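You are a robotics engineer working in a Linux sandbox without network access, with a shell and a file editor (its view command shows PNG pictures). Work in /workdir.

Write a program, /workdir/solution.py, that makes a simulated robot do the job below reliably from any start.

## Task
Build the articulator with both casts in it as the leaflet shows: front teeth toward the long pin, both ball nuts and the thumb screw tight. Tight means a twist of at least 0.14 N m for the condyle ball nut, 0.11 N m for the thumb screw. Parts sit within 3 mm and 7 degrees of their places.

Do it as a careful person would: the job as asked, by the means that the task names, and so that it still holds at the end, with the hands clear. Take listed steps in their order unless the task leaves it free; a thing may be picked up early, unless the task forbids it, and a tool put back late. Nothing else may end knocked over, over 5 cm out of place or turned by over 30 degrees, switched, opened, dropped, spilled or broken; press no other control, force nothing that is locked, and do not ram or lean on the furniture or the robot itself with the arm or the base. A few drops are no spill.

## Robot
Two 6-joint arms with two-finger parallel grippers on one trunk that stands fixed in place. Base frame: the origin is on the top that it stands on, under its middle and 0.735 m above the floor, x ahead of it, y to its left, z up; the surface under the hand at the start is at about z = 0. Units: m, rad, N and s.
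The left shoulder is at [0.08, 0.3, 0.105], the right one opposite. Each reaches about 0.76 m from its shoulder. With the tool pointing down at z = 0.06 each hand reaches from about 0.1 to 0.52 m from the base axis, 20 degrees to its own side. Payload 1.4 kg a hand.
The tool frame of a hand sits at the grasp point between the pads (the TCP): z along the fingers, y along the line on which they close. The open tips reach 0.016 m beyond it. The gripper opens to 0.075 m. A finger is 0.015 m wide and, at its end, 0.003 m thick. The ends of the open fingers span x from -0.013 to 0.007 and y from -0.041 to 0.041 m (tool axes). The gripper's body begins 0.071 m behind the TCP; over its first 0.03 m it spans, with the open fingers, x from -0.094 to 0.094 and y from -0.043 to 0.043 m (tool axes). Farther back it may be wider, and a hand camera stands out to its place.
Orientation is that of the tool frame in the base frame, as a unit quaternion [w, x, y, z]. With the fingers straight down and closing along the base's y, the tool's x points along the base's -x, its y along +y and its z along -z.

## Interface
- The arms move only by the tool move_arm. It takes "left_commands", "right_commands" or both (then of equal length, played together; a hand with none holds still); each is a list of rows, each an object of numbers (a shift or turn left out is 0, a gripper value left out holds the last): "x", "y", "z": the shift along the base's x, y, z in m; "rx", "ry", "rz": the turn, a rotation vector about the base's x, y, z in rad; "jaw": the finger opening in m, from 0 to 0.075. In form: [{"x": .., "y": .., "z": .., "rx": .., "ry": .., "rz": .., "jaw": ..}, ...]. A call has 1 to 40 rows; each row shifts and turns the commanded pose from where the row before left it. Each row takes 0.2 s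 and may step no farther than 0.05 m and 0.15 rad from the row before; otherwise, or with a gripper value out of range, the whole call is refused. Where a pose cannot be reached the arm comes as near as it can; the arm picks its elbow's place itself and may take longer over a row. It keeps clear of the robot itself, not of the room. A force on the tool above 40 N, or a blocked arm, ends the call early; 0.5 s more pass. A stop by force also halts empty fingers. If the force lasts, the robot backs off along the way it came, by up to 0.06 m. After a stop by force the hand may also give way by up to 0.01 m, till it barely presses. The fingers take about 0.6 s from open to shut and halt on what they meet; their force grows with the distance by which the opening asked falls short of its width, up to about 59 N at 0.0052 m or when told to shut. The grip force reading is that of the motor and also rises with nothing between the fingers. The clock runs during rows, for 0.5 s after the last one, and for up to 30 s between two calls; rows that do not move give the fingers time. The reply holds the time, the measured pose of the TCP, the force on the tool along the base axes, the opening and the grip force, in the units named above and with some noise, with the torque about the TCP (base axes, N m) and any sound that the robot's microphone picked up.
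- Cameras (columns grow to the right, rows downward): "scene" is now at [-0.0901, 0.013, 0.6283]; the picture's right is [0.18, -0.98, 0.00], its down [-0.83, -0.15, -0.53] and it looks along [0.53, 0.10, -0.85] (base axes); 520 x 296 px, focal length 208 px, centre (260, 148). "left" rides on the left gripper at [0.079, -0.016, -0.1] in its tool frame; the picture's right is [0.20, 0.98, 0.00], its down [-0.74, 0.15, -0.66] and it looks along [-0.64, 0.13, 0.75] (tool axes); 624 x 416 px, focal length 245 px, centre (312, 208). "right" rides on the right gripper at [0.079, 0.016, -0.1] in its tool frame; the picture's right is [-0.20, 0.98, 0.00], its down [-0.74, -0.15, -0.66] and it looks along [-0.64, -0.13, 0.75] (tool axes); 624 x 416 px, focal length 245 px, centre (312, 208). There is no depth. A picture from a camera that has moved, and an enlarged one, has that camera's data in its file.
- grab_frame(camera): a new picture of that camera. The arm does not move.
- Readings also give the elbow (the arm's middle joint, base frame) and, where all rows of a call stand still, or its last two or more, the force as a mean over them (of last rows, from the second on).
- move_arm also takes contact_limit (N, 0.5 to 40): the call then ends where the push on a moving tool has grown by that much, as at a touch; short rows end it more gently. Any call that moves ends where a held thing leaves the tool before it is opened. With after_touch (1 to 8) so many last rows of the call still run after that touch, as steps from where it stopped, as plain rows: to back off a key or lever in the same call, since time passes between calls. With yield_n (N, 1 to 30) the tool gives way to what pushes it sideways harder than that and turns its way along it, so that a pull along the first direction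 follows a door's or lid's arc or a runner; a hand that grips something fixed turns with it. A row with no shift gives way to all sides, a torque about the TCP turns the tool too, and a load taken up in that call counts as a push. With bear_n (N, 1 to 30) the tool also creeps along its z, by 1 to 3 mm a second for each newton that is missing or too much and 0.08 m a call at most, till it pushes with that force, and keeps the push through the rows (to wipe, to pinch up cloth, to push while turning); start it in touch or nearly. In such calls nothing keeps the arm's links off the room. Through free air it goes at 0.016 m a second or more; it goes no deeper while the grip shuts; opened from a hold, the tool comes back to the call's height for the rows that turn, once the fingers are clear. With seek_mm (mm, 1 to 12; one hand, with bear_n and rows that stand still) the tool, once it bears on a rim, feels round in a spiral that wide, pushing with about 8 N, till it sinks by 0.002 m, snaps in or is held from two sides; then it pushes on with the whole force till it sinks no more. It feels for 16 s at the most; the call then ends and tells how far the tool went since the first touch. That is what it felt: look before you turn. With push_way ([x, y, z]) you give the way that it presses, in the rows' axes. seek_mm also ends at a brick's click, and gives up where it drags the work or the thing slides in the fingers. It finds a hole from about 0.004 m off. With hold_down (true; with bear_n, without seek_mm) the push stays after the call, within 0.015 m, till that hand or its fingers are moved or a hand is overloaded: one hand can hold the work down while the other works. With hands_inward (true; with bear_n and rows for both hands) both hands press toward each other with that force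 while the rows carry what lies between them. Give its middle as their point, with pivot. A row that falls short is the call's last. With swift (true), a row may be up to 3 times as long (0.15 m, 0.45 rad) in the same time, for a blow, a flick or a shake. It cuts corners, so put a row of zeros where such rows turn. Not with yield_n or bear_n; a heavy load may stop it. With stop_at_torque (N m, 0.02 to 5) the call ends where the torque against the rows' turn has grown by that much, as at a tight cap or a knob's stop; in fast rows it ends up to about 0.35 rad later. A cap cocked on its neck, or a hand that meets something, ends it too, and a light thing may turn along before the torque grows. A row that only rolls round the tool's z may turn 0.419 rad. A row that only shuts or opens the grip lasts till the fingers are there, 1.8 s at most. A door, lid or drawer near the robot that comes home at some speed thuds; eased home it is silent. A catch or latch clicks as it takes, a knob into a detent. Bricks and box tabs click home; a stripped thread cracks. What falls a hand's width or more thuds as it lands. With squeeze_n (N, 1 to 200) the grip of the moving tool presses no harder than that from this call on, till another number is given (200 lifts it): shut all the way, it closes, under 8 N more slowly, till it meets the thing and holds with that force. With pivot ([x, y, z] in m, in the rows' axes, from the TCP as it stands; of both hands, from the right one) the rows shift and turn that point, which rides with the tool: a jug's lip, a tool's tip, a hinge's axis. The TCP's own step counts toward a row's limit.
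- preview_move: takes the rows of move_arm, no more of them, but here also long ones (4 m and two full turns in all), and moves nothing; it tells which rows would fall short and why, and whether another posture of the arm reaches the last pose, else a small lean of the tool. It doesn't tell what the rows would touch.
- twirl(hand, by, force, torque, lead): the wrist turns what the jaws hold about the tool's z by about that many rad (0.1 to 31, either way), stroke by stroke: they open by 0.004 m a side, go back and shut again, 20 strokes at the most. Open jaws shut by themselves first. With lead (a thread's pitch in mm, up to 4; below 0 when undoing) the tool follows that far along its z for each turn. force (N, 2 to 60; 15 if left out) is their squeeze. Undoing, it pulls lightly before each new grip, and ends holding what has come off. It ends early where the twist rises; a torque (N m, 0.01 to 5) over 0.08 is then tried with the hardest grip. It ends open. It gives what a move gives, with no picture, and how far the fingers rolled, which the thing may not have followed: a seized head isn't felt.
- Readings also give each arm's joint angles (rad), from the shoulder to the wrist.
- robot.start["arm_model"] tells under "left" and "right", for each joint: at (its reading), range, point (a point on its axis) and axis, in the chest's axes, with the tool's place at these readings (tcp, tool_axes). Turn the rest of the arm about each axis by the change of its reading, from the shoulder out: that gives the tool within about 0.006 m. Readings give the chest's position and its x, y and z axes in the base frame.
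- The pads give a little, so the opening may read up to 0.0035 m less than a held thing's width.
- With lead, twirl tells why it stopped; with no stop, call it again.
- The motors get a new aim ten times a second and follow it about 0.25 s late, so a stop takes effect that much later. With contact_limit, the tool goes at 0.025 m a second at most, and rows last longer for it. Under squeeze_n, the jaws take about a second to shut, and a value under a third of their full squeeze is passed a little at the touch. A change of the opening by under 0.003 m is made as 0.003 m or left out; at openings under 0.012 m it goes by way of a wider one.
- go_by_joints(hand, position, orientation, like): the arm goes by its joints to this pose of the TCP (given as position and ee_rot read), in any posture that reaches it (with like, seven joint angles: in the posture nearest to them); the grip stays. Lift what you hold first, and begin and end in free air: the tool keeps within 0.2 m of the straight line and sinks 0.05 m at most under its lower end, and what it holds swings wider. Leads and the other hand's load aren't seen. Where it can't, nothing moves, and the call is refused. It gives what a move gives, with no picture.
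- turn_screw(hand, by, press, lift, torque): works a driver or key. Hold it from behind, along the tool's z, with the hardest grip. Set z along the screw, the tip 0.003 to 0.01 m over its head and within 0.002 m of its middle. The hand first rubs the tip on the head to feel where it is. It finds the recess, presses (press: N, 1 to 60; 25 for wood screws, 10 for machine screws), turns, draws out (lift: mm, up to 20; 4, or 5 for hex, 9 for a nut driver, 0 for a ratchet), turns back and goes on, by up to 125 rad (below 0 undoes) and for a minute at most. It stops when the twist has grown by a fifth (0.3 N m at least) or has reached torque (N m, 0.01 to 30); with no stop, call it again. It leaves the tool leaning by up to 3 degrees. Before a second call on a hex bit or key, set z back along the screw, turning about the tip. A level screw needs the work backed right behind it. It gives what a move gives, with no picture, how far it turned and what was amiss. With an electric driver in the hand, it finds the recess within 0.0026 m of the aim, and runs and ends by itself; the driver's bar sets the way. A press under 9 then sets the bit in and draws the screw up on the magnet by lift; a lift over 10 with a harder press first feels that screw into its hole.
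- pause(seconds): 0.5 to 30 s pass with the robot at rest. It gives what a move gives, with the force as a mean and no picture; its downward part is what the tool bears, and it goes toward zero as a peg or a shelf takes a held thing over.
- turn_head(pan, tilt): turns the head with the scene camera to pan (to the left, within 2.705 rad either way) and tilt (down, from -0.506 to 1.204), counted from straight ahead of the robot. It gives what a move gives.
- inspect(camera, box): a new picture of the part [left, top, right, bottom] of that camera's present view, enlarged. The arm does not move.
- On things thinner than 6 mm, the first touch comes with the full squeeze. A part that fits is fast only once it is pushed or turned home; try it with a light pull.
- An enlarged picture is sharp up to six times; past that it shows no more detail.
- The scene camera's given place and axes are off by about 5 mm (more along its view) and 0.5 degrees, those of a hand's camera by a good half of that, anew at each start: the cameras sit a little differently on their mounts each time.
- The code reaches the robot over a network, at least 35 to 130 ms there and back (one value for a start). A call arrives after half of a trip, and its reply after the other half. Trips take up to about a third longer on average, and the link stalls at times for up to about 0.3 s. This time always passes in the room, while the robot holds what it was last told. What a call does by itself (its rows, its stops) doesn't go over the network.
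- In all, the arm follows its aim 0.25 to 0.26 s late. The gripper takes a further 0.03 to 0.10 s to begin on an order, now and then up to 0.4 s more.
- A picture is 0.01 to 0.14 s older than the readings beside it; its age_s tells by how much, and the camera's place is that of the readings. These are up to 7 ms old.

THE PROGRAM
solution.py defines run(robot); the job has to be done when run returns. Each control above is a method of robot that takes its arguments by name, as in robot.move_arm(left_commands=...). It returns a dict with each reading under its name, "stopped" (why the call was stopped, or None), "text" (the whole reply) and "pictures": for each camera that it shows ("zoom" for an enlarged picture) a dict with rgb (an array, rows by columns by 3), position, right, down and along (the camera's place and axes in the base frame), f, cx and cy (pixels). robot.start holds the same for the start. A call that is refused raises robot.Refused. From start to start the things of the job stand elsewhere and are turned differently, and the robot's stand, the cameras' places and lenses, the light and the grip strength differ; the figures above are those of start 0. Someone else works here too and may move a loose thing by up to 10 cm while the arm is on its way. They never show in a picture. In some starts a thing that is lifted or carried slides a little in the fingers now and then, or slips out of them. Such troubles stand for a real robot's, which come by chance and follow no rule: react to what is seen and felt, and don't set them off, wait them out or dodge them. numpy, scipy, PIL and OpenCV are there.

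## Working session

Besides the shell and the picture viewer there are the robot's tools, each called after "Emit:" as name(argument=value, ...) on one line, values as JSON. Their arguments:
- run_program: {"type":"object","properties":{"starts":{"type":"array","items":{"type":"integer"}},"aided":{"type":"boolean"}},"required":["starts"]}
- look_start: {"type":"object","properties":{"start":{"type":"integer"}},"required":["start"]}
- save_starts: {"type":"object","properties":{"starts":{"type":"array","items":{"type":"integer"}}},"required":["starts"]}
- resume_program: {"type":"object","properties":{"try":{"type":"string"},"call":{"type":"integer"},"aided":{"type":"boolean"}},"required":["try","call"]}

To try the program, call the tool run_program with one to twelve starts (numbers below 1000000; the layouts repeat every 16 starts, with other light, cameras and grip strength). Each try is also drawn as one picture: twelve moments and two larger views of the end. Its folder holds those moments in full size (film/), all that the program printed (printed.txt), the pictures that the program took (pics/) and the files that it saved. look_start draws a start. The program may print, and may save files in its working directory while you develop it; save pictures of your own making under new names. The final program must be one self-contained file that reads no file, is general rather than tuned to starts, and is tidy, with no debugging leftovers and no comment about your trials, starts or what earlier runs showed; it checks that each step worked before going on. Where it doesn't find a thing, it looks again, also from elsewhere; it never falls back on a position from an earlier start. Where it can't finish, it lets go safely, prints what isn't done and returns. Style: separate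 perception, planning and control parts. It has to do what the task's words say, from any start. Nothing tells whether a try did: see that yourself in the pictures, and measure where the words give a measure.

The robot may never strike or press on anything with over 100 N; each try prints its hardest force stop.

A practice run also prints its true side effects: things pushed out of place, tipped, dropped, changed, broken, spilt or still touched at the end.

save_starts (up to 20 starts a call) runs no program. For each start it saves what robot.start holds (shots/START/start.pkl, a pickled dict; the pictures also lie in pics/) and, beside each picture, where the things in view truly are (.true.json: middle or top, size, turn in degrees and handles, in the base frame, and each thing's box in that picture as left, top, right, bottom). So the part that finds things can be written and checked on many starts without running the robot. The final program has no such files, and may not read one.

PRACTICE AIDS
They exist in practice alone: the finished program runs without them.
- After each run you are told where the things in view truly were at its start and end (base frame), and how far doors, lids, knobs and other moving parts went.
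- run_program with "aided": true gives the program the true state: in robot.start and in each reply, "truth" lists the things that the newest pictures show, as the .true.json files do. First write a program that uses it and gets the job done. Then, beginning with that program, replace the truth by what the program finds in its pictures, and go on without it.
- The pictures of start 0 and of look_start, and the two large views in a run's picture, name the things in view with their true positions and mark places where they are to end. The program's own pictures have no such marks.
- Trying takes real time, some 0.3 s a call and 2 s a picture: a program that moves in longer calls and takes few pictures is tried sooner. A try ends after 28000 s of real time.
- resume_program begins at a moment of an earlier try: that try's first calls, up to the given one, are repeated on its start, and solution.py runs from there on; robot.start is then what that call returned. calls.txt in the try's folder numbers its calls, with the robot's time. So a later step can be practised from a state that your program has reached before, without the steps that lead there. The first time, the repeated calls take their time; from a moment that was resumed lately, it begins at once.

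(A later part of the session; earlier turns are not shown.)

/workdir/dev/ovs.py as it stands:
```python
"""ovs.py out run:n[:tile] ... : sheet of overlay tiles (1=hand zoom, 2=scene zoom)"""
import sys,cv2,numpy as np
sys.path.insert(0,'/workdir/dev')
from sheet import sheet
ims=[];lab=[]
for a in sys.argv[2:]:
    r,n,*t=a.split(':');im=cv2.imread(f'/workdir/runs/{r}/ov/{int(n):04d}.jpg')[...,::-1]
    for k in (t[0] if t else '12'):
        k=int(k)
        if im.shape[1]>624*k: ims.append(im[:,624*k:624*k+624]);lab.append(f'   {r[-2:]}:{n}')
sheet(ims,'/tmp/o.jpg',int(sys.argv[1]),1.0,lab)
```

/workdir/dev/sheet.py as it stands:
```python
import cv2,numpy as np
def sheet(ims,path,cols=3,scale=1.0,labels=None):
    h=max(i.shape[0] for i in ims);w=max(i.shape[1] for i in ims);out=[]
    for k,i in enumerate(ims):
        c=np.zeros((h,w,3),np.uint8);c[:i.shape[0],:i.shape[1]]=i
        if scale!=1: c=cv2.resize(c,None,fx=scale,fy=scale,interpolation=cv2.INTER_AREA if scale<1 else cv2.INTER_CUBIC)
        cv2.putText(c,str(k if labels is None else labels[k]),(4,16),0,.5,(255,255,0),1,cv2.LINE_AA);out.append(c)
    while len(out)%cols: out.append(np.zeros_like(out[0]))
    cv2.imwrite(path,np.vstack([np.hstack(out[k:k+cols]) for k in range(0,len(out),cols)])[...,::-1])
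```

```bash
cd /workdir/dev; cat src/g_scene.py
```

```text
class Part(Body):
    """One part of the kit.

    `pose_known` tells whether the latest clear view showed it there; `home` is where it was laid
    out for the work.
    """

    def __init__(self, kind, side=1):
        super().__init__(kind.name, kind.shape)
        self.kind = kind
        self.place = kind.place * [1, side, 1]
        self.pose_known = self.handled = self.tight = False
        self.home = None

    @property
    def middle(self):
        return apply(self.T, self.shape.middle)

    def cloud(self):
        return apply(self.T, self.shape.cloud)

    def reverse(self):
        """Takes the other end of a part whose ends are alike as its top."""
        self.local = self.local @ turned(np.eye(4), [0, math.pi, 0], self.shape.middle)

    def stand_in(self, twin):
        """Changes roles with a like part."""
        for name in ("local", "cov", "home", "handled"):
            vars(self)[name], vars(twin)[name] = vars(twin)[name], vars(self)[name]

    def doubt(self, cov):
        """Allows for a change of the pose, given along the base's axes."""
        self.cov = self.cov + recast(cov, self.T[:3, :3])

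    def loosen(self, shift, turn):
        """Allows for a slide by so many mm and degrees: between the pads, or on what bears it."""
        if isinstance(self.parent, Hand):
            slide = spread(shift * np.array([1, 0.2, 1]), turn * np.array([0.2, 1, 0.2]))
            self.cov = self.cov + carried(slide, self.local)
        elif self.kind is BASE:
            self.doubt(resting(shift, turn, 0.01, 0.01))
        else:
            self.doubt(resting(shift, turn, 0.4 * shift, 0.4 * turn))


class Scene:
    """Where the parts and the hands are, as the cameras tell."""

    SURE, FOUND, CONFIRMED, MISSED = 0.9, 0.78, 0.62, 0.42
    WORK_AREA = ((0.1, 0.6), (-0.42, 0.68))
    BOARD_AREA = ((-0.125, 0.155), (-0.385, 0.385))
    WIDER_AREA = ((-0.215, 0.155), (-0.475, 0.475))

    def __init__(self, robot, hands):
        self.robot, self.hands = robot, hands
        self.board = Body("board", BOARD)
        self.leaflet = Body("leaflet", LEAFLET, parent=self.board)
        self.holder = Part(HOLDER)
        self.base = Part(BASE)
        self.parts = [Part(kind, side) for kind, side in (
            (PILLAR, -1), (PILLAR, 1), (BAR, 1), (NUT, -1), (NUT, 1), (TABLE, 1), (LOWER_PLATE, 1),
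            (LOWER_CAST, 1), (WAX, 1), (UPPER_CAST, 1), (UPPER_PLATE, 1), (UPPER_ARM, 1), (PIN, 1),
            (SCREW, 1))]
        self.head = Camera(np.eye(4), spread(5, 0.5), Body("head"))
        self.whole = None

    def named(self, name):
        return next(p for p in [self.base] + self.parts if p.name == name)

    def things(self):
        return [p for p in [self.base, self.holder] + self.parts
                if p.pose_known and (self.base.pose_known or p.parent is not self.base)]

    def other(self, hand):
        return next(h for h in self.hands if h is not hand)

    def robot_parts(self):
        return [b for hand in self.hands for b in hand.fingers + [hand.wrist] + hand.links]

    def floor(self, point, border=0.0):
        """The height of the top under a point: the board's, or beyond a border the bench's."""
        flat = apply(inverse(self.board.T), point)[:2]
        beyond = np.maximum(BOARD.low[:2] - flat, flat - BOARD.high[:2]).max()
        return BOARD_TOP if beyond < border else 0.0

    def seat(self, part):
        """Where a part is to sit: upright on the one under it, as that has been seen.

        The upper arm has to come over the balls as well, which stand on the base.
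        """
        T, base = upright(self.named(part.kind.on).T) @ pose(None, part.place), upright(self.base.T)
        if part.kind is UPPER_ARM:
            return pose(base[:3, :3], np.r_[(T + base)[:2, 3] / 2, T[2, 3]])
        return T

    def height(self, part):
        return part.position[2] - self.seat(part)[2, 3]

    def is_seated(self, part):
        """Whether the part was last seen in its place; one that isn't tight yet, on its thread."""
        if not part.pose_known or part.parent is not self.base:
            return False
        middle = pose(None, part.shape.middle * UP)
        miss = difference(self.seat(part) @ middle, part.T @ middle)
        top = part.kind.thread + 1.7 * MM if part.kind.thread and not part.tight else 2.2 * MM
        return (norm(miss[:2]) < 2.7 * MM and -2.5 * MM < miss[2] < top
                and norm(miss[3:6 if part.kind.turns else 5]) < 5.5 * DEG)

    def close_up(self, name, view, points, most=5.0):
        """An enlarged view of that part of a camera's picture which holds the points."""
        pixels = np.clip(view.project(points)[0], 0, view.size)
        zoom = np.clip((view.size / (np.ptp(pixels, axis=0) + 16)).min(), 1.5, most)
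        half = view.size / zoom / 2
        middle = np.clip((pixels.min(0) + pixels.max(0)) / 2, half, view.size - half)
        box = np.r_[middle - half, middle + half].round().astype(int).tolist()
        return View(self.robot.inspect(camera=name, box=box)["pictures"]["zoom"], view.camera)

    # ---- finding things

    def overview(self, points, zoom=4):
        """A view by the scene camera of the region round the points, stitched from enlargements."""
        whole = self.robot.grab_frame(camera="scene")["pictures"]["scene"]
        self.head.parent.local = camera_pose(whole)
        self.whole = View(whole, self.head)
        size = self.whole.size
        pixels = np.clip(self.whole.project(points)[0], 0, size)
        tile = size // zoom
        count = np.maximum(1, np.ceil(np.ptp(pixels, axis=0) / tile).astype(int))
        middle = (pixels.min(0) + pixels.max(0)) / 2
        corner = np.clip(middle - count * tile / 2, 0, size - count * tile).astype(int)
        boxes = [np.r_[corner + tile * [i, j], corner + tile * [i + 1, j + 1]].tolist()
                 for i in range(count[0]) for j in range(count[1])]
        tiles = [self.robot.inspect(camera="scene", box=box)["pictures"]["zoom"] for box in boxes]
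        return View(stitched(whole, tiles), self.head)

    def all_but(self, part):
        return [p for p in self.things() if p is not part] + self.robot_parts()

    def riders(self, part):
        return [p for p in self.parts if p.parent is part]

    def search(self, view, part, places, attitudes, cov):
        """Matches of a part in these attitudes round these places, the best first."""
        search = Search(view, part, part.kind.colour, self.all_but(part), self.riders(part))
        return search.run(places, attitudes, cov)

    def try_poses(self, view, part, poses, cov):
        """Matches of a part at just these poses, the best first."""
        before, found = (part.local, part.cov), []
        for part.local in poses:
            part.cov = cov
            fit = Fit([view], [part], self.all_but(part) + [part], [part]).run()
            share, count = fit.agreement(part)
            found.append((share * (count >= 20), part.local, fit.cov_of(part)))
        part.local, part.cov = before
        return sorted(found, key=lambda f: -f[0])

    def verified(self, view, part, found):
        """(merit, agreement, pose, covariance) of the matches in enlargements, till one is sure."""
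        screens, checked = self.all_but(part) + self.riders(part) + [part], []
        least = max([self.MISSED] + [share - 0.3 for share, _, _ in found])
        for share, T, part.cov in sorted(found, key=lambda f: -f[0]):
            if share <= least or any(norm(T[:3, 3] - C[:3, 3]) < 3 * MM for C in checked):
                continue
            checked.append(T)
            close = self.close_up(view.camera.parent.side, view, apply(T, part.shape.cloud), 3.5)
            part.local, tries = T, []
            part.doubt(resting(1, 2))
            for part.local in [turned(T, a * DEG * UP, part.middle) for a in (0, 6, -6)]:
                fit = Fit([close], [part], screens, [part]).run()
                share = fit.agreement(part)[0] - 0.03 * bool(tries)
                merit = (share + fit.evidence(part)) / 2 - 0.04 * (not stands(T))
                tries.append((merit, share, part.local, part.cov))
            yield max(tries, key=lambda t: t[0])
            if max(t[0] for t in tries) > self.SURE:
                return

    def accept(self, view, part, found, enough=FOUND):
        """Takes the best of the matches that are good enough; a hand's camera checks them first."""
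        before = part.local, part.cov
        if view.camera is self.head:
            found = [(match[0], *match) for match in found]
        else:
            found = self.verified(view, part, found)
        good = [match for match in found if match[1] >= enough * part.kind.clarity]
        part.local, part.cov = max(good, key=lambda match: match[0])[2:] if good else before
        if good:
            part.doubt(resting(1, 0.5, 0.4, 0.4))
            part.pose_known = True
        return bool(good)

    def find_board(self, view):
        """Finds the base, the board that it stands on, and how the scene camera truly sits."""
        base, board = self.base, self.board
        places = grid(np.eye(4), *self.WORK_AREA, Search.SPACING)
        for first, last in ((-21, 22), (25, 339)):
            attitudes = [pose(rot_z(a * DEG), BOARD_TOP * UP) for a in range(first, last, 7)]
            found = self.search(view, base, places, attitudes, resting(4, 4, 5, 0.5))
            if self.accept(view, base, found):
                break
        else:
            return False
        base.local = pose(rot_z(yaw_of(base.T)), np.r_[base.position[:2], BOARD_TOP])
        base.cov = resting(5, 2, 0.05, 0.01)
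        Fit([view], [base], [base], [base, self.head]).run()
        board.local, board.cov = base.local.copy(), resting(8, 2, 0.05, 0.01)
        fit = Fit([view], [base, board], [base] + self.robot_parts(), [base, board, self.head])
        fit.run()
        self.head.cov = spread(0.7, 0.08)
        base.cov, board.cov = resting(0.5, 0.2, 0.05, 0.01), resting(0.3, 0.05, 0.05, 0.01)
        return fit.support(board)[0] > 0.5

    def find_kit(self, view):
        """Looks all over the board for the missing parts, as they are laid out for the work."""
        places = grid(self.board.T, *self.BOARD_AREA, Search.SPACING)
        standing = [p for p in self.parts if 0 in p.kind.tips]
        square = self.board.T[:3, :3]
        for part in sorted([self.holder] + standing, key=lambda p: p.kind.colour is None):
            if not part.pose_known:
                attitude = pose(square, part.kind.raised * UP)
                found = self.search(view, part, places, [attitude], resting(3, 4))
                self.accept(view, part, found[:3])
        for part in self.parts:
            if self.holder.pose_known and part not in standing and not part.pose_known:
                found = self.try_poses(view, part, self.sockets(part), resting(1.5, 0.1, 0.4, 1.5))
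                self.accept(view, part, found, self.FOUND if part.handled else self.CONFIRMED)
            if part.pose_known and part.home is None:
                part.home = upright(part.T)

    def sockets(self, part):
        """The poses that a part has in the holder's two holes."""
        holder = upright(self.holder.T)
        return [holder @ pose(None, [0, y * MM, part.kind.raised]) for y in (25, -25)]

    def resting_places(self, part, about):
        """Points of the level tops round a point, on which a part may have come to lie."""
        edge = Search.SPACING / 2
        places = [np.r_[p[:2], z] for p in grid(self.board.T, *self.WIDER_AREA, Search.SPACING)
                  for z in {self.floor(p, edge), self.floor(p, -edge)}]
        if part.handled:
            places += [apply(thing.T, top) for thing in self.things() if thing is not part
                       for top in thing.kind.tops]
        return np.array([p for p in places if norm((p - about)[:2]) < 0.15])

    def likely_poses(self, part):
        """Where a part was last seen, its sockets, its seat and the way down to that."""
        kind = part.kind
        heights = np.arange(kind.thread, kind.travel + 3 * MM, 7 * MM)
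        poses = [part.T] + [shifted(self.seat(part), height * UP) for height in heights]
        return poses + (self.sockets(part) if 0 not in kind.tips else [])

    def find_stray(self, view, part, about):
        """Looks round a point for a part that was moved or has fallen, however it lies."""
        kind, places, found = part.kind, self.resting_places(part, about), []
        part.attach(None)
        for tip in kind.tips if len(places) else ():
            play = (0.05, 0.01) if part is self.base else (0.5, 0.5) if tip else (3, 2)
            turns = kind.turns if math.sin(tip) < 0.1 else 1
            headings = yaw_of(self.board.T) + np.arange(
                0, math.tau / turns if turns else 1e-3, min(12 * DEG, 9 * MM / part.shape.radius))
            level = (0 if tip else part.shape.low[2] + kind.raised / 2) * UP
            attitudes = [kind.lying(tip, heading, level) for heading in headings]
            found += self.search(view, part, places, attitudes, resting(4, 6, *play))[:3]
        if part.handled:
            found += self.try_poses(view, part, self.likely_poses(part), resting(3, 4, 3, 4))[:2]
        if self.accept(view, part, found) and kind is PILLAR and not stands(part.T):
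            if (part.middle - about) @ part.T[:3, 2] < 0:
                part.reverse()
        if part.handled and part.pose_known and stands(part.T):
            if norm((part.T - self.seat(part))[:2, 3]) < 10 * MM:
                self.add_to_base(part)

    # ---- keeping track

    def calibrate(self, hand, picture):
        """Finds how a hand's camera sits on its mount, from a picture of its own fingers."""
        fit = Fit([View(picture, hand.camera)], hand.fingers, hand.fingers, [hand.camera]).run()
        if min(fit.support(f)[0] for f in hand.fingers) < self.CONFIRMED:
            fit.undo()

    def anchoring(self, fit, hand):
        """How well the standing things agree with the pictures, if need be without one of them."""
        share, count = np.array([fit.support(t) for t in self.things() + [self.board]
                                 if t is not hand.load]).T
        count[-1] *= 0.3
        without = (share @ count - share * count) / (count.sum() - count + 60)
        return max(share @ count / (count.sum() + 25), without.max())

    def locate(self, hand, view):
        """Fits the hand and all in its view; where that fails, again from other first guesses."""
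        things, best = self.things(), (-1.0, None, None)
        values, ways = np.linalg.eigh(hand.cov[3:, 3:])
        guesses = [np.zeros(3)] + [side * 1.3 * math.sqrt(v) * w for v, w in zip(values, ways.T)
                                   for side in (1, -1) if v > (0.7 * DEG) ** 2]
        for guess in guesses:
            fit = Fit([view], things + [self.board], things + self.robot_parts(),
                      [hand, self.board, self.head] + things)
            hand.local = hand.local @ pose(rot(guess))
            score = self.anchoring(fit.run(), hand)
            best = max(best, (score, fit, [b.local for b in fit.free]), key=lambda b: b[0])
            fit.undo()
            if score > 0.68:
                break
        _, fit, poses = best
        for body, local in zip(fit.free, poses):
            body.local = local
        return fit

    def displacements(self, view, part, local):
        """Poses to which a part may have slid, tipped or been nudged from the given one."""
        held = isinstance(part.parent, Hand)
        axes = [[0, 1, 0]] if held else [UP] if part is self.base else np.eye(3)
        about = np.zeros(3) if held else apply(local, part.shape.middle)
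        angles = (8, -8, 18, -18, 32, -32) if held else (10, -10)
        for turn in [np.zeros(3)] + [np.multiply(axis, a * DEG) for a in angles for axis in axes]:
            part.local, cov = turned(local, turn, about), part.cov
            part.loosen(6, 10)
            Fit([view], [part], self.things() + self.robot_parts(), [part]).run()
            part.cov = cov
            yield part.local

    def catch_up(self, fit, part):
        """Gives a part the pose that a fit's sharpest view bears out best; tells if it has jumped.

        Where neither its pose before the fit nor that after it is borne out, others are tried.
        """
        before, middle = fit.before(part), pose(None, part.shape.middle)

        def judged(local, jumped):
            part.local = local
            trial = Fit(fit.views[-1:], [part], self.things() + self.robot_parts(), [part]).fine()
            change = difference(before @ middle, part.local @ middle)
            odds = 0.004 * (norm(change[:3]) / MM + norm(change[3:]) / DEG) + 0.04 * jumped
            evidence = trial.evidence(part)
            return (evidence - odds) * (evidence > self.CONFIRMED or not jumped), part.local, jumped

        rivals = [judged(local, False) for local in (part.local, before)]
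        others = self.displacements(fit.views[0], part, before)
        while max(r[0] for r in rivals) < self.FOUND and (local := next(others, None)) is not None:
            rivals.append(judged(local, True))
        _, part.local, jumped = max(rivals, key=lambda r: r[0])
        if jumped:
            part.loosen(1.5, 2.5)
            fit.restart(part)
        return jumped

    def look(self, hand, part=None, detail=None, overhead=False):
        """Brings the hand and all that its camera shows up to date.

        Of the part, or of the points that `detail` gives, an enlarged picture is taken too, and
        with `overhead` one more by the scene camera, which sees them from another side.
        """
        picture = self.robot.grab_frame(camera=hand.side)["pictures"][hand.side]
        hand.set_reading(camera_pose(picture) @ inverse(hand.stated_mount))
        view = View(picture, hand.camera)
        fit, base = self.locate(hand, view), self.base
        if fit.support(base)[1] >= 60 and fit.evidence(base) < 0.7 and self.catch_up(fit, base):
            fit.undo()
            fit = self.locate(hand, view)
        if part in self.things():
            points = (detail or part.cloud)()
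            fit.views.append(self.close_up(hand.side, view, points, 4.0))
            self.catch_up(fit, part)
            if overhead:
                fit.views.append(self.close_up("scene", self.whole, points, 6.0))
            fit.fine()
        self.take_in(fit, hand)
        return fit

    def take_in(self, fit, hand):
        """Keeps what a fit has shown clearly and takes back the rest; notes what is gone."""
        fit.trusted = self.anchoring(fit, hand) > 0.5
        fit.verdicts = {thing: fit.support(thing) for thing in self.things()}
        for body, (before, _) in zip(fit.free, fit.prior):
            share, count = fit.verdicts.get(body, (1.0, math.inf))
            if not ((fit.trusted or body is hand.load) and share > self.MISSED and count >= 12):
                body.local = before
                if fit.trusted and count >= 25 and body.parent is None:
                    body.pose_known = body is self.base and count < 150
            elif body is hand:
                body.cov = fit.cov_of(body)
            elif body in fit.verdicts:
                body.cov = fit.cov_of(body)
                body.loosen(*((0.15, 0.08) if body.parent is None else (0.04, 0.04)))
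        if fit.trusted:
            hand.deviation.learn(hand.read, hand.T, recast(hand.cov, hand.T[:3, :3].T))

    def confirms(self, fit, part):
        share, _ = fit.verdicts.get(part, (0, 0))
        return fit.trusted and share >= self.CONFIRMED * part.kind.clarity

    def take_up(self, hand, part, grip):
        """The closing fingers have centred the part between them and squared it to their pads."""
        at_home = part.home is not None and norm((part.home - part.T)[:3, 3]) < 10 * MM
        if at_home and not part.handled:
            part.home = upright(part.T)
        part.handled = True
        T = inverse(hand.T) @ part.T
        pinch = apply(T, [grip.x, 0, grip.z + grip.depth])
        ways = [T[:3, :3] @ rot_z(a)[:, 1] for a in grip.headings]
        square = np.cross(max(ways, key=lambda w: w[1]), [0, 1, 0])
        part.parent, hand.load, hand.load_width = hand, part, hand.width
        part.local = shifted(turned(T, square, pinch), [0, -pinch[1], 0])
        part.cov = carried(spread([0.7, 0.5, 0.7], [0.7, 1.0, 0.7]), part.local)

    def add_to_base(self, part):
        """A part on the articulator moves with its base; of like headings it takes the base's."""
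        part.attach(self.base)
        yaw, turns = yaw_of(part.local), part.kind.turns
        told = wrap(yaw, math.tau / turns) if turns else 0.0
        part.local = part.local @ pose(rot_z(told - yaw))
        part.cov = spread(1.0, 1.0)

    def lose(self, part):
        for hand in self.hands:
            if hand.load is part:
                hand.load = None
        part.attach(None)
        part.pose_known = False
```

```bash
cd /workdir; awk '$1>=1060 && $1<=1088' runs/023_start70/log.txt | cut -c1-260 | head -60; ls runs/023_start70/ov | awk '$1>"1080" && $1<"1125"' | tr '\n' ' '; python3 dev/ovs.py 2 023_start70:1095:0 023_start70:1107:0 023_start70:1107:2 023_start70:1113:0 023_start70:1118:0 023_start70:1123:0
```

```text
1060 1575s    m r=2 [8.2 -273.2 -24.9 15.3 -23.8 -12.7] F [2 -1 -4] T 0.05 w 35.7 0  
1061 1576s    m r=1 [7.9 -273.7 -23.0 15.5 -23.7 -12.5] F [0 0 -1] T -0.01 w 0.0 0  
1062 1577s    m r=1 [.0 .0 .0 .0 -.0 .0] F [-1 0 -1] T 0.0 w 0.0 0  
1062 1577s !! Trying again: the thumb screw slipped out of the fingers.
1062 1577s == checkpoint recover 
1063 1578s    m l=2 [.1 -.1 .0 -.0 -.2 .1] F [1 -1 -1] T -0.01 w 23.2 0  
1064 1579s    m r=2 [.0 .0 .0 .0 -.0 .0] F [-0 -0 -1] T -0.03 w 0.0 0  
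1065 1583s    m r=14 [1.3 -.1 1.7 .3 -.3 .3] F [-2 -2 -3] T 0.01 w 74.5 0  
1066 1583s   look r 1 0.83 [-.1 1.2 -.4]  {'cross bar': (0.12, 33)} base [.2 .2 1.3]
1067 1583s   verified [.86 .90] [211 -178 2] [.6 -.7 .4]
1068 1583s   verified [.68 .69] [245 -217 2] [-.7 .6 .4]
1069 1583s   verified [.50 .55] [242 -218 12] [-.5 .8 -.0]
1069 1583s   search thumb screw [.71 .65 .55 .92 .89 .73 .60 .59 .59 .50 .41] True [220 -190 9][.6 -.7 .4]
1069 1583s == checkpoint pick thumb screw
1069 1583s   grasp right tilt 48 heading 127 width 25/39 via [294 -194 22] [.0 .0 1.0] 2s
1070 1596s    m r=23 [1.1 1.1 2.7 .9 .3 -.2] F [1 -1 1] T 0.0 w 38.6 0  
1072 1596s   look r 2 0.91 [1.4 .2 .3]   base [.3 .2 1.4]
1072 1596s   confirm thumb screw 0.96/184
1073 1599s    m r=3 [.4 .3 -.1 .1 .6 .3] F [2 0 1] T 0.03 w 38.6 0  
1074 1602s    m r=13 [.7 -.4 .3 -.1 .2 -.0] F [-1 0 1] T 0.0 w 38.6 0  
1076 1602s   look r 2 0.90 [.3 .6 -.0]  {'wax bite': (0.61, 39)} base [.4 -.0 1.4]
1076 1602s   confirm thumb screw 0.95/169
1077 1606s    m r=10 [.7 .7 3.4 .2 -.3 .1] F [-2 -1 3] T -0.04 w 38.3 0  
1078 1609s    m r=10 [.7 .8 3.2 .2 -.1 -.2] F [-3 -1 7] T -0.02 w 38.3 0  
1079 1611s    m r=10 [.6 .5 2.8 .4 -.2 .1] F [-3 -1 9] T 0.0 w 38.3 0  
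1081 1611s   look r 2 0.91 [.3 .6 .6]  {'wax bite': (0.54, 38)} base [.5 -.1 1.4]
1081 1611s   confirm thumb screw 0.95/169
1082 1615s    m r=10 [.3 1.0 3.1 .4 -.1 .0] F [-2 -1 11] T 0.01 w 38.3 0  
1083 1618s    m r=10 [.2 1.7 3.1 .0 -.0 -.0] F [-2 -2 15] T 0.0 w 38.3 0  
1084 1620s    m r=10 [.4 1.2 2.3 .4 .3 -.2] F [-3 -3 17] T -0.04 w 38.3 0  
1086 1620s   look r 2 0.90 [.7 .1 1.1]  {'wax bite': (0.54, 37)} base [.4 -.2 1.3]
1086 1620s   confirm thumb screw 0.95/169
1087 1623s    m squeeze=40.0 r=2 [1.0 1.6 1.0 .4 -.3 -.0] F [-3 -2 16] T 0.06 w 23.8 36  
1088 1625s    m r=5 [-5.1 -4.1 -17.9 -1.4 1.2 .1] F [0 -1 -2] T 0.0 w 23.8 37  
1081.jpg 1086.jpg 1090.jpg 1095.jpg 1101.jpg 1107.jpg 1113.jpg 1118.jpg 1123.jpg 
```

View /tmp/o.jpg

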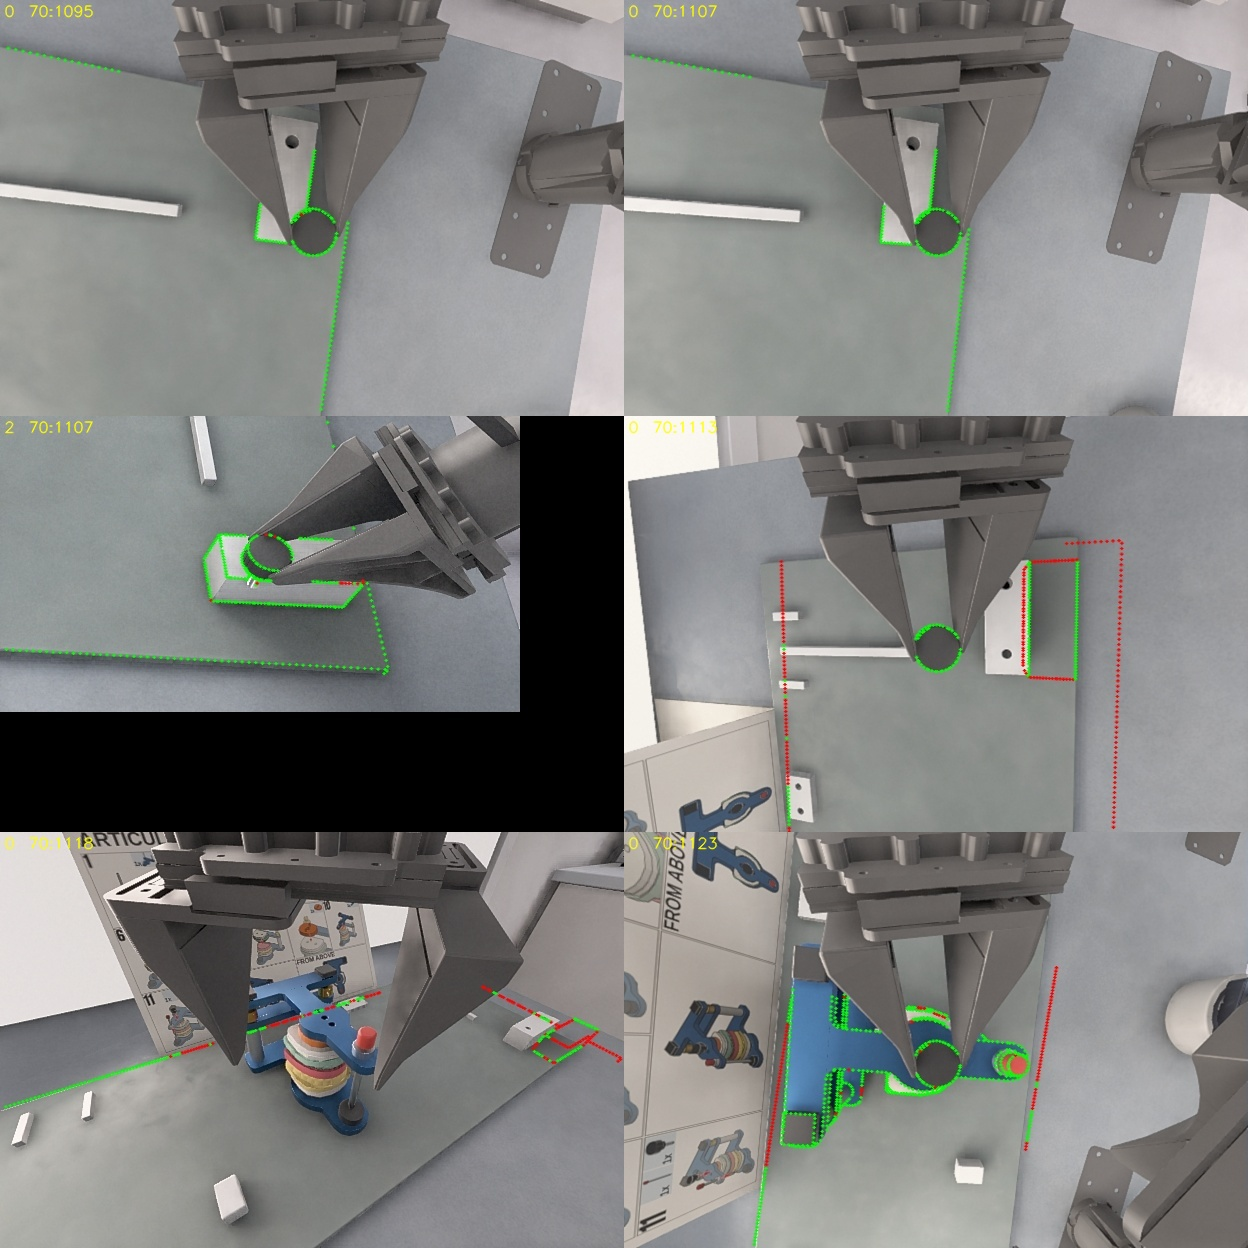

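```bash
cd /workdir/dev; cat src/i_arm.py
```

```text
# =============================================================================================
# Control
# =============================================================================================

def near(change, across, along, angle):
    """Whether a difference of poses is within so many mm level and upright, and degrees."""
    return (norm(change[:2]) <= across * MM and abs(change[2]) <= along * MM
            and norm(change[3:]) <= angle * DEG)


class Arm:
    """Moves one hand.

    The soft joints leave the tool off its command by `sag`, which is learnt on the way, and by
    what their friction holds back.  `aim` is the pose that would be read without that friction.
    """

    AXES = ("x", "y", "z", "rx", "ry", "rz")
    STRIDE, TURN = 35 * MM, 0.145
    SHAKE = np.array([2, 2, 2, 4, 4, 4]) * 1e-3
    FADING = (6, -5, 4, -3, 2, -1, 0, 0, 0)

    def __init__(self, robot, hand, planner):
        self.robot, self.hand, self.planner = robot, hand, planner
        self.command, self.sag = hand.read, np.zeros(6)
        self.reply = None

    @property
    def aim(self):
        return moved(self.command, self.sag)

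    def take(self, reply):
        self.reply = reply
        for hand in self.planner.scene.hands:
            hand.update(reply)

    def send(self, rows, **options):
        """Plays rows; it is a mishap if they end early, or if the load is lost."""
        hand, load = self.hand, self.hand.load
        for first in range(0, len(rows), 40):
            options[hand.side + "_commands"] = rows[first:first + 40]
            self.take(self.robot.move_arm(**options))
            ended = self.reply["stopped"] or "out of reach" in self.reply["text"]
            if ended:
                self.command = moved(hand.read, -self.sag)
            if load and hand.width < hand.load_width - 4 * MM:
                self.planner.scene.lose(load)
                raise Mishap(f"the {load.name} slipped out of the fingers")
            if ended:
                raise Mishap(f"the {hand.side} arm stopped short")

    def follow(self, reads, jaw=None, **options):
        """Goes through poses that are given as they will be read."""
        rows = []
        for T in reads:
            goal = moved(T, -self.sag)
            change = difference(self.command, goal)
            count = math.ceil(max(norm(change[:3]) / self.STRIDE, norm(change[3:]) / self.TURN, 1))
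            rows += [dict(zip(self.AXES, (change / count).tolist())) for _ in range(count)]
            self.command = goal
        if jaw is not None:
            rows[0]["jaw"] = float(jaw)
        self.send(rows, **options)

    def learn_sag(self, scatter):
        """Takes a miss in free air as sag, as far as it exceeds the scatter of such moves."""
        miss = difference(self.aim, self.hand.read)
        self.sag = self.sag + miss * (1 - 0.6 / (1 + (norm(miss[:3]) / (2 * scatter)) ** 2))

    def line(self, read, stride=8 * MM):
        change = difference(self.aim, read)
        count = math.ceil(max(norm(change[:3]) / stride, norm(change[3:]) / 0.06, 1))
        return [between(self.aim, read, k / count) for k in range(1, count + 1)]

    def shaking(self, read):
        """A fading tremble of all the joints, which frees them from their friction."""
        chain = self.hand.chain
        q = chain.joints(read)
        J = chain.jacobian(q)[:3]
        swing = min((self.SHAKE * s for s in itertools.product((1, -1), repeat=6)),
                    key=lambda s: norm(J @ s))
        return [chain.forward(q + size * swing) for size in self.FADING]

    def grip(self, opening, **options):
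        self.send([{"jaw": float(opening)}, {}], **options)

    def move(self, T, stride=8 * MM):
        """Goes straight to a true pose."""
        read = self.hand.reading_for(T)
        self.follow(self.line(read, stride) + [read])

    def settle(self, T, across, along, angle, tries=3):
        """Goes straight to a true pose in free air, and comes to rest within these bounds of it."""
        for _ in range(tries):
            read = self.hand.reading_for(T)
            self.follow(self.line(read) + self.shaking(read))
            self.learn_sag(0.8 * MM)
            if near(difference(self.hand.T, T), across, along, angle):
                break

    def travel(self, read, jaw=None):
        """Goes round what is in the way, to a pose given as it will be read."""
        hand = self.hand
        way = self.planner.route(hand, hand.read, read, max(hand.width, jaw or 0.0))
        self.follow(way[:2] + way[3:-3:2] + way[2:][-3:] + [read], jaw)
        self.learn_sag(3 * MM)

    def withdraw(self, least=0.0):
        """Goes straight up till the fingertips and the load are clear of what is round them."""
        hand = self.hand
        points = [apply(f.T, f.shape.cloud[f.shape.cloud[:, 2] > 0]) for f in hand.fingers]
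        points = np.concatenate(points + ([hand.load.cloud()] if hand.load else []))
        rise = max(least, self.planner.headroom(points, hand.load))
        read = self.planner.raised(hand, hand.read, hand.read[2, 3] + rise, margin=0.04)
        self.follow(self.line(read) + [read])

    def unload(self):
        """Lowers the load, as it lies in the fingers, onto whatever is under it, and lets go."""
        hand, scene = self.hand, self.planner.scene
        pieces = hand.fingers + [hand.wrist, hand.load]
        fall = min(lowest(b.shape, b.T) for b in pieces) - scene.floor(hand.load.middle)
        things = self.planner.standing(hand.load)
        for down in np.linspace(0, fall, 2 + int(abs(fall) / (2 * MM))):
            goal = shifted(hand.T, -down * UP)
            if self.planner.room(hand, goal, hand.width, things, hand.load) < MM:
                break
        scene.lose(hand.load)
        with contextlib.suppress(Mishap):
            self.move(goal, 4 * MM)
        self.grip(min(WIDEST, hand.width + RELEASE))
```

```bash
cd /workdir/dev; cat src/h_plan.py
```

```text
# =============================================================================================
# Planning
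# =============================================================================================

class Mishap(Exception):
    """A step went wrong in a way that another try may mend."""


class Unfinished(Exception):
    """The job cannot go on."""


def gap(a, A, b, B, enough):
    """The distance between two shapes at these poses; beyond `enough` it is not worked out."""
    least = enough
    for one, other, T in ((a, b, inverse(B) @ A), (b, a, inverse(A) @ B)):
        if norm(apply(T, one.middle) - other.middle) > one.radius + other.radius + enough:
            break
        points = apply(T, one.cloud)
        near = points[((points > other.low - enough) & (points < other.high + enough)).all(1)]
        if len(near):
            least = min(least, other.distance(near))
    return least


def holding(grip, heading, tilt):
    """The pose of the tool, in a part's frame, for a grip."""
    R = tool_axes(heading, tilt)
    height = grip.z - (FINGERTIP @ R[2]).min()
    reach = (grip.z + grip.depth - height) / R[2, 2]
    return pose(R, np.r_[[grip.x, 0] - reach * R[:2, 2], height])


def holds(part, T, floor):
    """Lists of (cost, grip, pose of the tool in the part's frame) for a part at T, one a tilt."""
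    if stands(T):
        for grip, tilt in itertools.product(part.kind.grips, np.arange(0, 56, 5) * DEG):
            rise = np.clip(floor + 1.5 * MM - apply(T, [grip.x, 0, grip.z])[2], 0, grip.depth)
            yield [(grip.cost(tilt), grip, shifted(holding(grip, heading, tilt), rise * UP))
                   for heading in grip.headings]
        return
    for grip, tilt in itertools.product(part.kind.grips[:1] + part.kind.shanks,
                                        np.arange(-40, 46, 5) * DEG):
        pinch = apply(T, [0, 0, grip.z + grip.depth])
        tips = max(lowest(part.shape, T) + 1.5 * MM, pinch[2] - 8 * MM)
        across = Grip(grip.width / MM, tips / MM, depth=(pinch[2] - tips) / MM)
        square = math.atan2(-T[0, 1], T[1, 1])
        tools = [shifted(holding(across, square + heading, tilt), pinch * [1, 1, 0])
                 for heading in (grip.headings if T[2, 2] < -0.8 else (0, math.pi))]
        yield [(abs(tilt) + 2 * (grip in part.kind.shanks), grip, inverse(T) @ tool)
               for tool in tools]


class Grasp:
    """How a hand takes a part: `hold` is the pose of the tool in the part's frame."""

    def __init__(self, hand, grip, hold, play, cost):
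        self.hand, self.grip, self.hold, self.cost = hand, grip, hold, cost
        self.opening = min(WIDEST, grip.width + play)

    def likeness(self, other):
        angle = norm(difference(self.hold, other.hold)[3:])
        return (self.hand is other.hand) * max(0.0, 1 - angle / (35 * DEG))


class Berth:
    """A pose in which a part is to be left, coming straight down from `travel` above it.

    It may be let go leaning by any of `leans`, if it settles from there by itself.
    """

    def __init__(self, T, travel, leans=(0.0,)):
        self.T, self.travel, self.leans = T, travel, leans


class Planner:
    """Chooses grasps and ways that the arms can reach and that keep clear of everything."""

    MARGIN = 0.07
    ENOUGH = 25 * MM
    ARRIVAL, LIFT = 14 * MM, 25 * MM

    def __init__(self, scene):
        self.scene = scene

    def standing(self, but):
        """(shape, pose, extra distance) of the things that stand about."""
        scene = self.scene
        pegs = [p.home for p in scene.parts if p.kind is PILLAR and p.home is not None]
        return ([(t.shape, t.T, 0.0) for t in scene.things() if t is not but]
                + [(PILLAR_PEG, T, 0.0) for T in pegs] + [(LEAFLET, scene.leaflet.T, 3 * MM)])

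    def obstacles(self, hand):
        other = self.scene.other(hand)
        return self.standing(hand.load) + [(b.shape, b.T, 10 * MM)
                                           for b in other.fingers + [other.wrist] + other.links]

    def headroom(self, points, but=None):
        """How far the points have to rise to be clear above what stands round them."""
        rise = 0.0
        for thing in self.scene.things():
            if thing is not but:
                cloud = thing.cloud()
                beside = cdist(cloud[:, :2], points[:, :2]) < 16 * MM
                rise = np.max((cloud[:, 2:] - points[:, 2])[beside] + 10 * MM, initial=rise)
        return rise

    def room(self, hand, T, width, obstacles, load=None):
        """The least distance from obstacles with the tool at T; bulky pieces count as nearer."""
        pieces = [(shape, T @ pose(None, [0, side * width / 2, 0]), 0.0)
                  for side, shape in FINGERS.items()]
        pieces.append((hand.wrist.shape, T, 5 * MM))
        pieces += [(shape, frame, 8 * MM) for shape, frame in
                   zip(LINKS[1:], hand.chain.frames(hand.chain.joints(T))[1:])]
        least = min(self.ENOUGH, lowest(hand.wrist.shape, T) - BOARD_TOP - 5 * MM)
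        if load is not None:
            pieces.append((load.shape, T @ load.local, 0.0))
        for a, A, extra in pieces:
            for b, B, more in obstacles:
                least = min(least, gap(a, A, b, B, least + extra + more) - extra - more)
        return least

    # ---- grasps

    def strain(self, hand, error, poses, least=MARGIN):
        """A cost for coming near the ends of the joints' ranges."""
        margin = min(hand.chain.margin(moved(T, -error)) for T in poses)
        if margin < least:
            return math.inf
        q = hand.chain.joints(poses[0])
        return 12 * max(0.0, 0.22 - margin) + 0.25 * q[5] ** 2 + 0.4 * q[4] ** 2

    def crowding(self, hand, poses, width, obstacles, least=1.5 * MM):
        """A cost for coming near other things."""
        room = min(self.room(hand, T, width, obstacles) for T in poses)
        return math.inf if room < least else 3 * max(0.0, 1 - room / (10 * MM)) ** 2

    def landings(self, part, berth, hold):
        """(cost, pose of the part in the berth's frame, poses of the tool there and above)."""
        kind, floor = part.kind, self.scene.floor(berth.T[:3, 3])
        turns = np.arange(kind.turns) * math.pi if kind.turns else kind.grips[0].headings
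        for turn, lean in itertools.product(turns, berth.leans):
            T = berth.T @ pose(rot_z(turn))
            closing = (T @ hold)[:3, 1]
            if abs(closing[2]) > 0.14 and not stands(T):
                continue
            T = turned(T, lean * closing, apply(T, part.shape.middle))
            T = shifted(T, (lowest(part.shape, berth.T) - lowest(part.shape, T)) * UP)
            drop = max(0.0, floor - lowest(FINGERS[1], T @ hold))
            if drop < 4 * MM:
                T = shifted(T, drop * UP)
                above = shifted(T @ hold, (berth.travel + self.ARRIVAL) * UP)
                yield 4 * abs(lean) + drop / (2 * MM), inverse(berth.T) @ T, [T @ hold, above]

    def options(self, hand, part, start, berth):
        """(grasp, poses at the start, poses at the berth) of the grasps within reach."""
        errors = [hand.error_near(T[:3, 3]) for T in (start, berth.T)]
        lift = max(self.LIFT, self.headroom(apply(start, part.shape.cloud), part))
        for group in holds(part, start, self.scene.floor(start[:3, 3], 30 * MM)):
            picks = []
            for cost, grip, hold in group:
                poses = [start @ hold, shifted(start @ hold, lift * UP)]
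                picks.append((cost + self.strain(hand, errors[0], poses), grip, hold, poses))
            for pick_cost, grip, hold, pick in sorted(picks, key=lambda p: p[0])[:9]:
                if pick_cost == math.inf:
                    break
                for cost, _, place in self.landings(part, berth, hold):
                    cost += pick_cost + self.strain(hand, errors[1], place)
                    if cost < math.inf:
                        yield Grasp(hand, grip, hold, 14 * MM, cost), pick, place
                        yield Grasp(hand, grip, hold, 7 * MM, cost + 2), pick, place

    def grasp(self, part, start, berth, failed=()):
        """The best grasp, if any, that takes a part from a pose to a berth; failed ones cost."""
        options = [o for hand in self.scene.hands for o in self.options(hand, part, start, berth)]
        for grasp, _, _ in options:
            grasp.cost += sum(grasp.likeness(f) for f in failed)
        things, known = self.standing(part), {}

        def crowding(grasp, poses, width):
            key = (grasp.hand.side, poses[0].round(5).tobytes(), width)
            if key not in known:
                known[key] = self.crowding(grasp.hand, poses, width, things)
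            return known[key]

        best, least = None, math.inf
        for grasp, pick, place in sorted(options, key=lambda o: o[0].cost):
            if grasp.cost >= least:
                break
            grasp.cost += crowding(grasp, pick, grasp.opening)
            if grasp.cost < least:
                grasp.cost += crowding(grasp, place, grasp.grip.width + RELEASE)
            if grasp.cost < least:
                best, least = grasp, grasp.cost
        return best

    def landing(self, hand, berth):
        """The best pose in a berth's frame for the hand's load, as that lies in the fingers now."""
        error, things = hand.error_near(berth.T[:3, 3]), self.standing(hand.load)
        best = (math.inf, None)
        for cost, T, poses in self.landings(hand.load, berth, inverse(hand.load.local)):
            cost += self.strain(hand, error, poses, 0.0)
            if cost < best[0]:
                cost += self.crowding(hand, poses, hand.width + RELEASE, things, -1.5 * MM)
            best = min(best, (cost, T), key=lambda b: b[0])
        if best[1] is None:
            raise Mishap(f"the {hand.load.name} lies badly in the fingers")
        return best[1]

    def spots(self, part, count=3):
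        """Points of the board with room for a part, preferably near it and well within reach."""
        scene = self.scene
        points = grid(scene.board.T, (-0.09, 0.09), (-0.33, 0.33), 15 * MM)
        taken = [t.cloud() for t in scene.things() if t is not part]
        taken += [apply(p.home, p.shape.cloud) for p in scene.parts
                  if p.home is not None and (p.kind.raised or p.kind is PILLAR)]
        room = cdist(points[:, :2], np.concatenate(taken)[:, :2]).min(1) - part.shape.radius
        reach = cdist(points[:, :2], [h.chain.foot[:2] for h in scene.hands]).min(1)
        cost = (np.linalg.norm(points - part.middle, axis=1) + 10 * np.maximum(0, 30 * MM - room)
                + 3 * np.abs(reach - 0.33))
        for _ in range(count):
            best = points[np.argmin(cost)]
            cost[np.linalg.norm(points - best, axis=1) < 70 * MM] = math.inf
            yield best

    def berths(self, part):
        """Where a part can wait: where it came from, else on free spots, upright or lying."""
        scene, kind, homes = self.scene, part.kind, []
        if part.home is not None and 0 not in kind.tips:
            homes = sorted(scene.sockets(part), key=lambda T: norm((T - part.home)[:3, 3]))[:1]
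        elif part.home is not None:
            homes = [part.home]
        for T in homes:
            if all(gap(part.shape, T, t.shape, t.T, MM) > 0 for t in scene.things()
                   if t not in (part, scene.holder)):
                walls = self.headroom(apply(T, part.shape.cloud), part) - 10 * MM
                yield Berth(T, max(walls, PILLAR_PEG.high[2] if kind is PILLAR else 4 * MM))
        squat = part.shape.high[2] < 35 * MM and not kind.turns
        leans = np.array([0, 12, -12, 24, -24] if squat else [0]) * DEG
        tips = [tip for tip in kind.tips if tip == 0 or abs(tip - math.pi / 2) < 5 * DEG]
        for tip, spot in itertools.product(tips, self.spots(part)):
            count = 8 if tip else 5 if kind.turns else 1
            point = spot + (0 if tip else part.shape.low[2]) * UP
            for turn in np.array([0, 45, -45, 90, -90, 135, -135, 180])[:count] * DEG:
                yield Berth(kind.lying(tip, yaw_of(scene.board.T) + turn, point), 4 * MM, leans)

    def next_move(self, part, failed):
        """A grasp that takes a part to its seat; else one to a berth on the way, and that berth."""
        onward = [Berth(self.scene.seat(part), part.kind.travel)]
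        if stands(part.T) and (grasp := self.grasp(part, part.T, onward[0], failed)):
            return grasp, None
        berths = list(self.berths(part))
        for moves_left in (1, 2, 3):
            nearer, moves = {}, []
            for berth in (b for b in berths if stands(b.T) or moves_left > 1):
                costs = [g.cost for b in onward[:3] if (g := self.grasp(part, berth.T, b))]
                if costs:
                    nearer[berth] = min(costs)
                    if grasp := self.grasp(part, part.T, berth, failed):
                        moves.append((grasp, berth))
            if moves:
                return min(moves, key=lambda m: m[0].cost + 1.5 * nearer[m[1]])
            onward, berths = sorted(nearer, key=nearer.get), [b for b in berths if b not in nearer]
        return None, None

    def sweep(self, part):
        """(hand, tilt, first heading, last heading) for the longest strokes on a threaded part."""
        grip, centre = part.kind.grips[0], pose(None, part.position)
        things, drop = self.standing(part), -self.scene.height(part) * UP
        nearest = min(self.scene.hands, key=lambda h: norm(h.position - part.position))
        best = (0.0, None)
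        for hand, tilt in itertools.product(self.scene.hands, np.arange(0, 41, 5) * DEG):
            error, out = hand.error_near(part.position), part.position - hand.chain.foot
            run = []
            for heading in math.atan2(out[1], out[0]) + np.arange(90, -91, -7.5) * DEG:
                T = centre @ holding(grip, heading, tilt)
                cost = self.strain(hand, error, [T, shifted(T, 3 * MM * UP)])
                if cost < 2.2:
                    cost = self.crowding(hand, [shifted(T, drop)], WIDEST / 2, things)
                run = run[-17:] + [heading] if cost < 2.2 else []
                worth = min(len(run) - 1, 16) * (1 - 0.7 * tilt) * (1.0 if hand is nearest else 0.7)
                if worth > best[0]:
                    best = (worth, (hand, tilt, run[0], run[-1]))
        if best[1] is None:
            raise Unfinished(f"no hand can turn the {part.name}")
        return best[1]

    # ---- ways

    def raised(self, hand, T, height, back=0.0, margin=1.5 * MARGIN):
        """A pose above T and nearer the shoulder, tilted as far as the arm needs to reach it."""
        out = unit((T[:3, 3] - hand.chain.foot) * [1, 1, 0])
        T = shifted(T, max(0.0, height - T[2, 3]) * UP - back * out)
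        poses = [turned(T, np.cross(out, UP) * a, T[:3, 3]) for a in np.arange(0, 41, 2) * DEG]
        return max(poses, key=lambda P: min(hand.chain.margin(P), margin))

    def lookout(self, hand, point):
        """A pose from which the hand's camera has a wide view round a point of the board."""
        out = (point - hand.chain.foot) * [1, 1, 0]
        place = hand.chain.foot * [1, 1, 0] + unit(out) * np.clip(norm(out) - 0.1, 0.16, 0.4)
        return self.raised(hand, pose(tool_axes(math.atan2(out[1], out[0]), 0), place), 0.18)

    @staticmethod
    def by_joints(chain, poses):
        """Closely spaced poses on the way that joins these with even motions of the joints."""
        out = []
        for A, B in zip(poses, poses[1:]):
            a, b, change = chain.joints(A), chain.joints(B), difference(A, B)
            count = math.ceil(max(norm(change[:3]) / (12 * MM), np.abs(b - a).max() / 0.06, 1))
            out += [chain.forward(a + (b - a) * k / count) for k in range(1, count + 1)]
        return out

    def route(self, hand, start, goal, width):
        """Poses, as they are read, from the start to the goal through free air."""
        obstacles, load = self.obstacles(hand), hand.load
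        errors = [hand.deviation.predict(T)[0] for T in (start, goal)]

        def room(T, share):
            T = moved(T, errors[0] + share * (errors[1] - errors[0]))
            low = min(lowest(FINGERS[1], T), lowest(load.shape, T @ load.local) if load else 1.0)
            return min(self.room(hand, T, width, obstacles, load), 0.5 * (low - BOARD_TOP))

        ends = [(start, room(start, 0)), (goal, room(goal, 1))]
        level, best = max(start[2, 3], goal[2, 3]), (math.inf, None)
        for rise, back in ((None, 0), (0, 0), (25, 0), (50, 20), (80, 50), (120, 90)):
            via = [] if rise is None else [self.raised(hand, T, level + rise * MM, back * MM)
                                           for T in (start, goal)]
            if any(hand.chain.margin(T) < 0.03 for T in via):
                continue
            way, lack = self.by_joints(hand.chain, [start] + via + [goal]), 0.0
            for k in range(0, len(way) - 1, 2):
                need = min(free + 0.25 * norm((way[k] - T)[:3, 3]) for T, free in ends)
                lack = max(lack, min(need, 20 * MM) - room(way[k], k / len(way)))
                if lack >= best[0]:
                    break
            best = min(best, (lack, way), key=lambda b: b[0])
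            if lack < 3 * MM:
                break
        if best[0] > 14 * MM:
            raise Mishap(f"the {hand.side} arm has no free way")
        return best[1]
```

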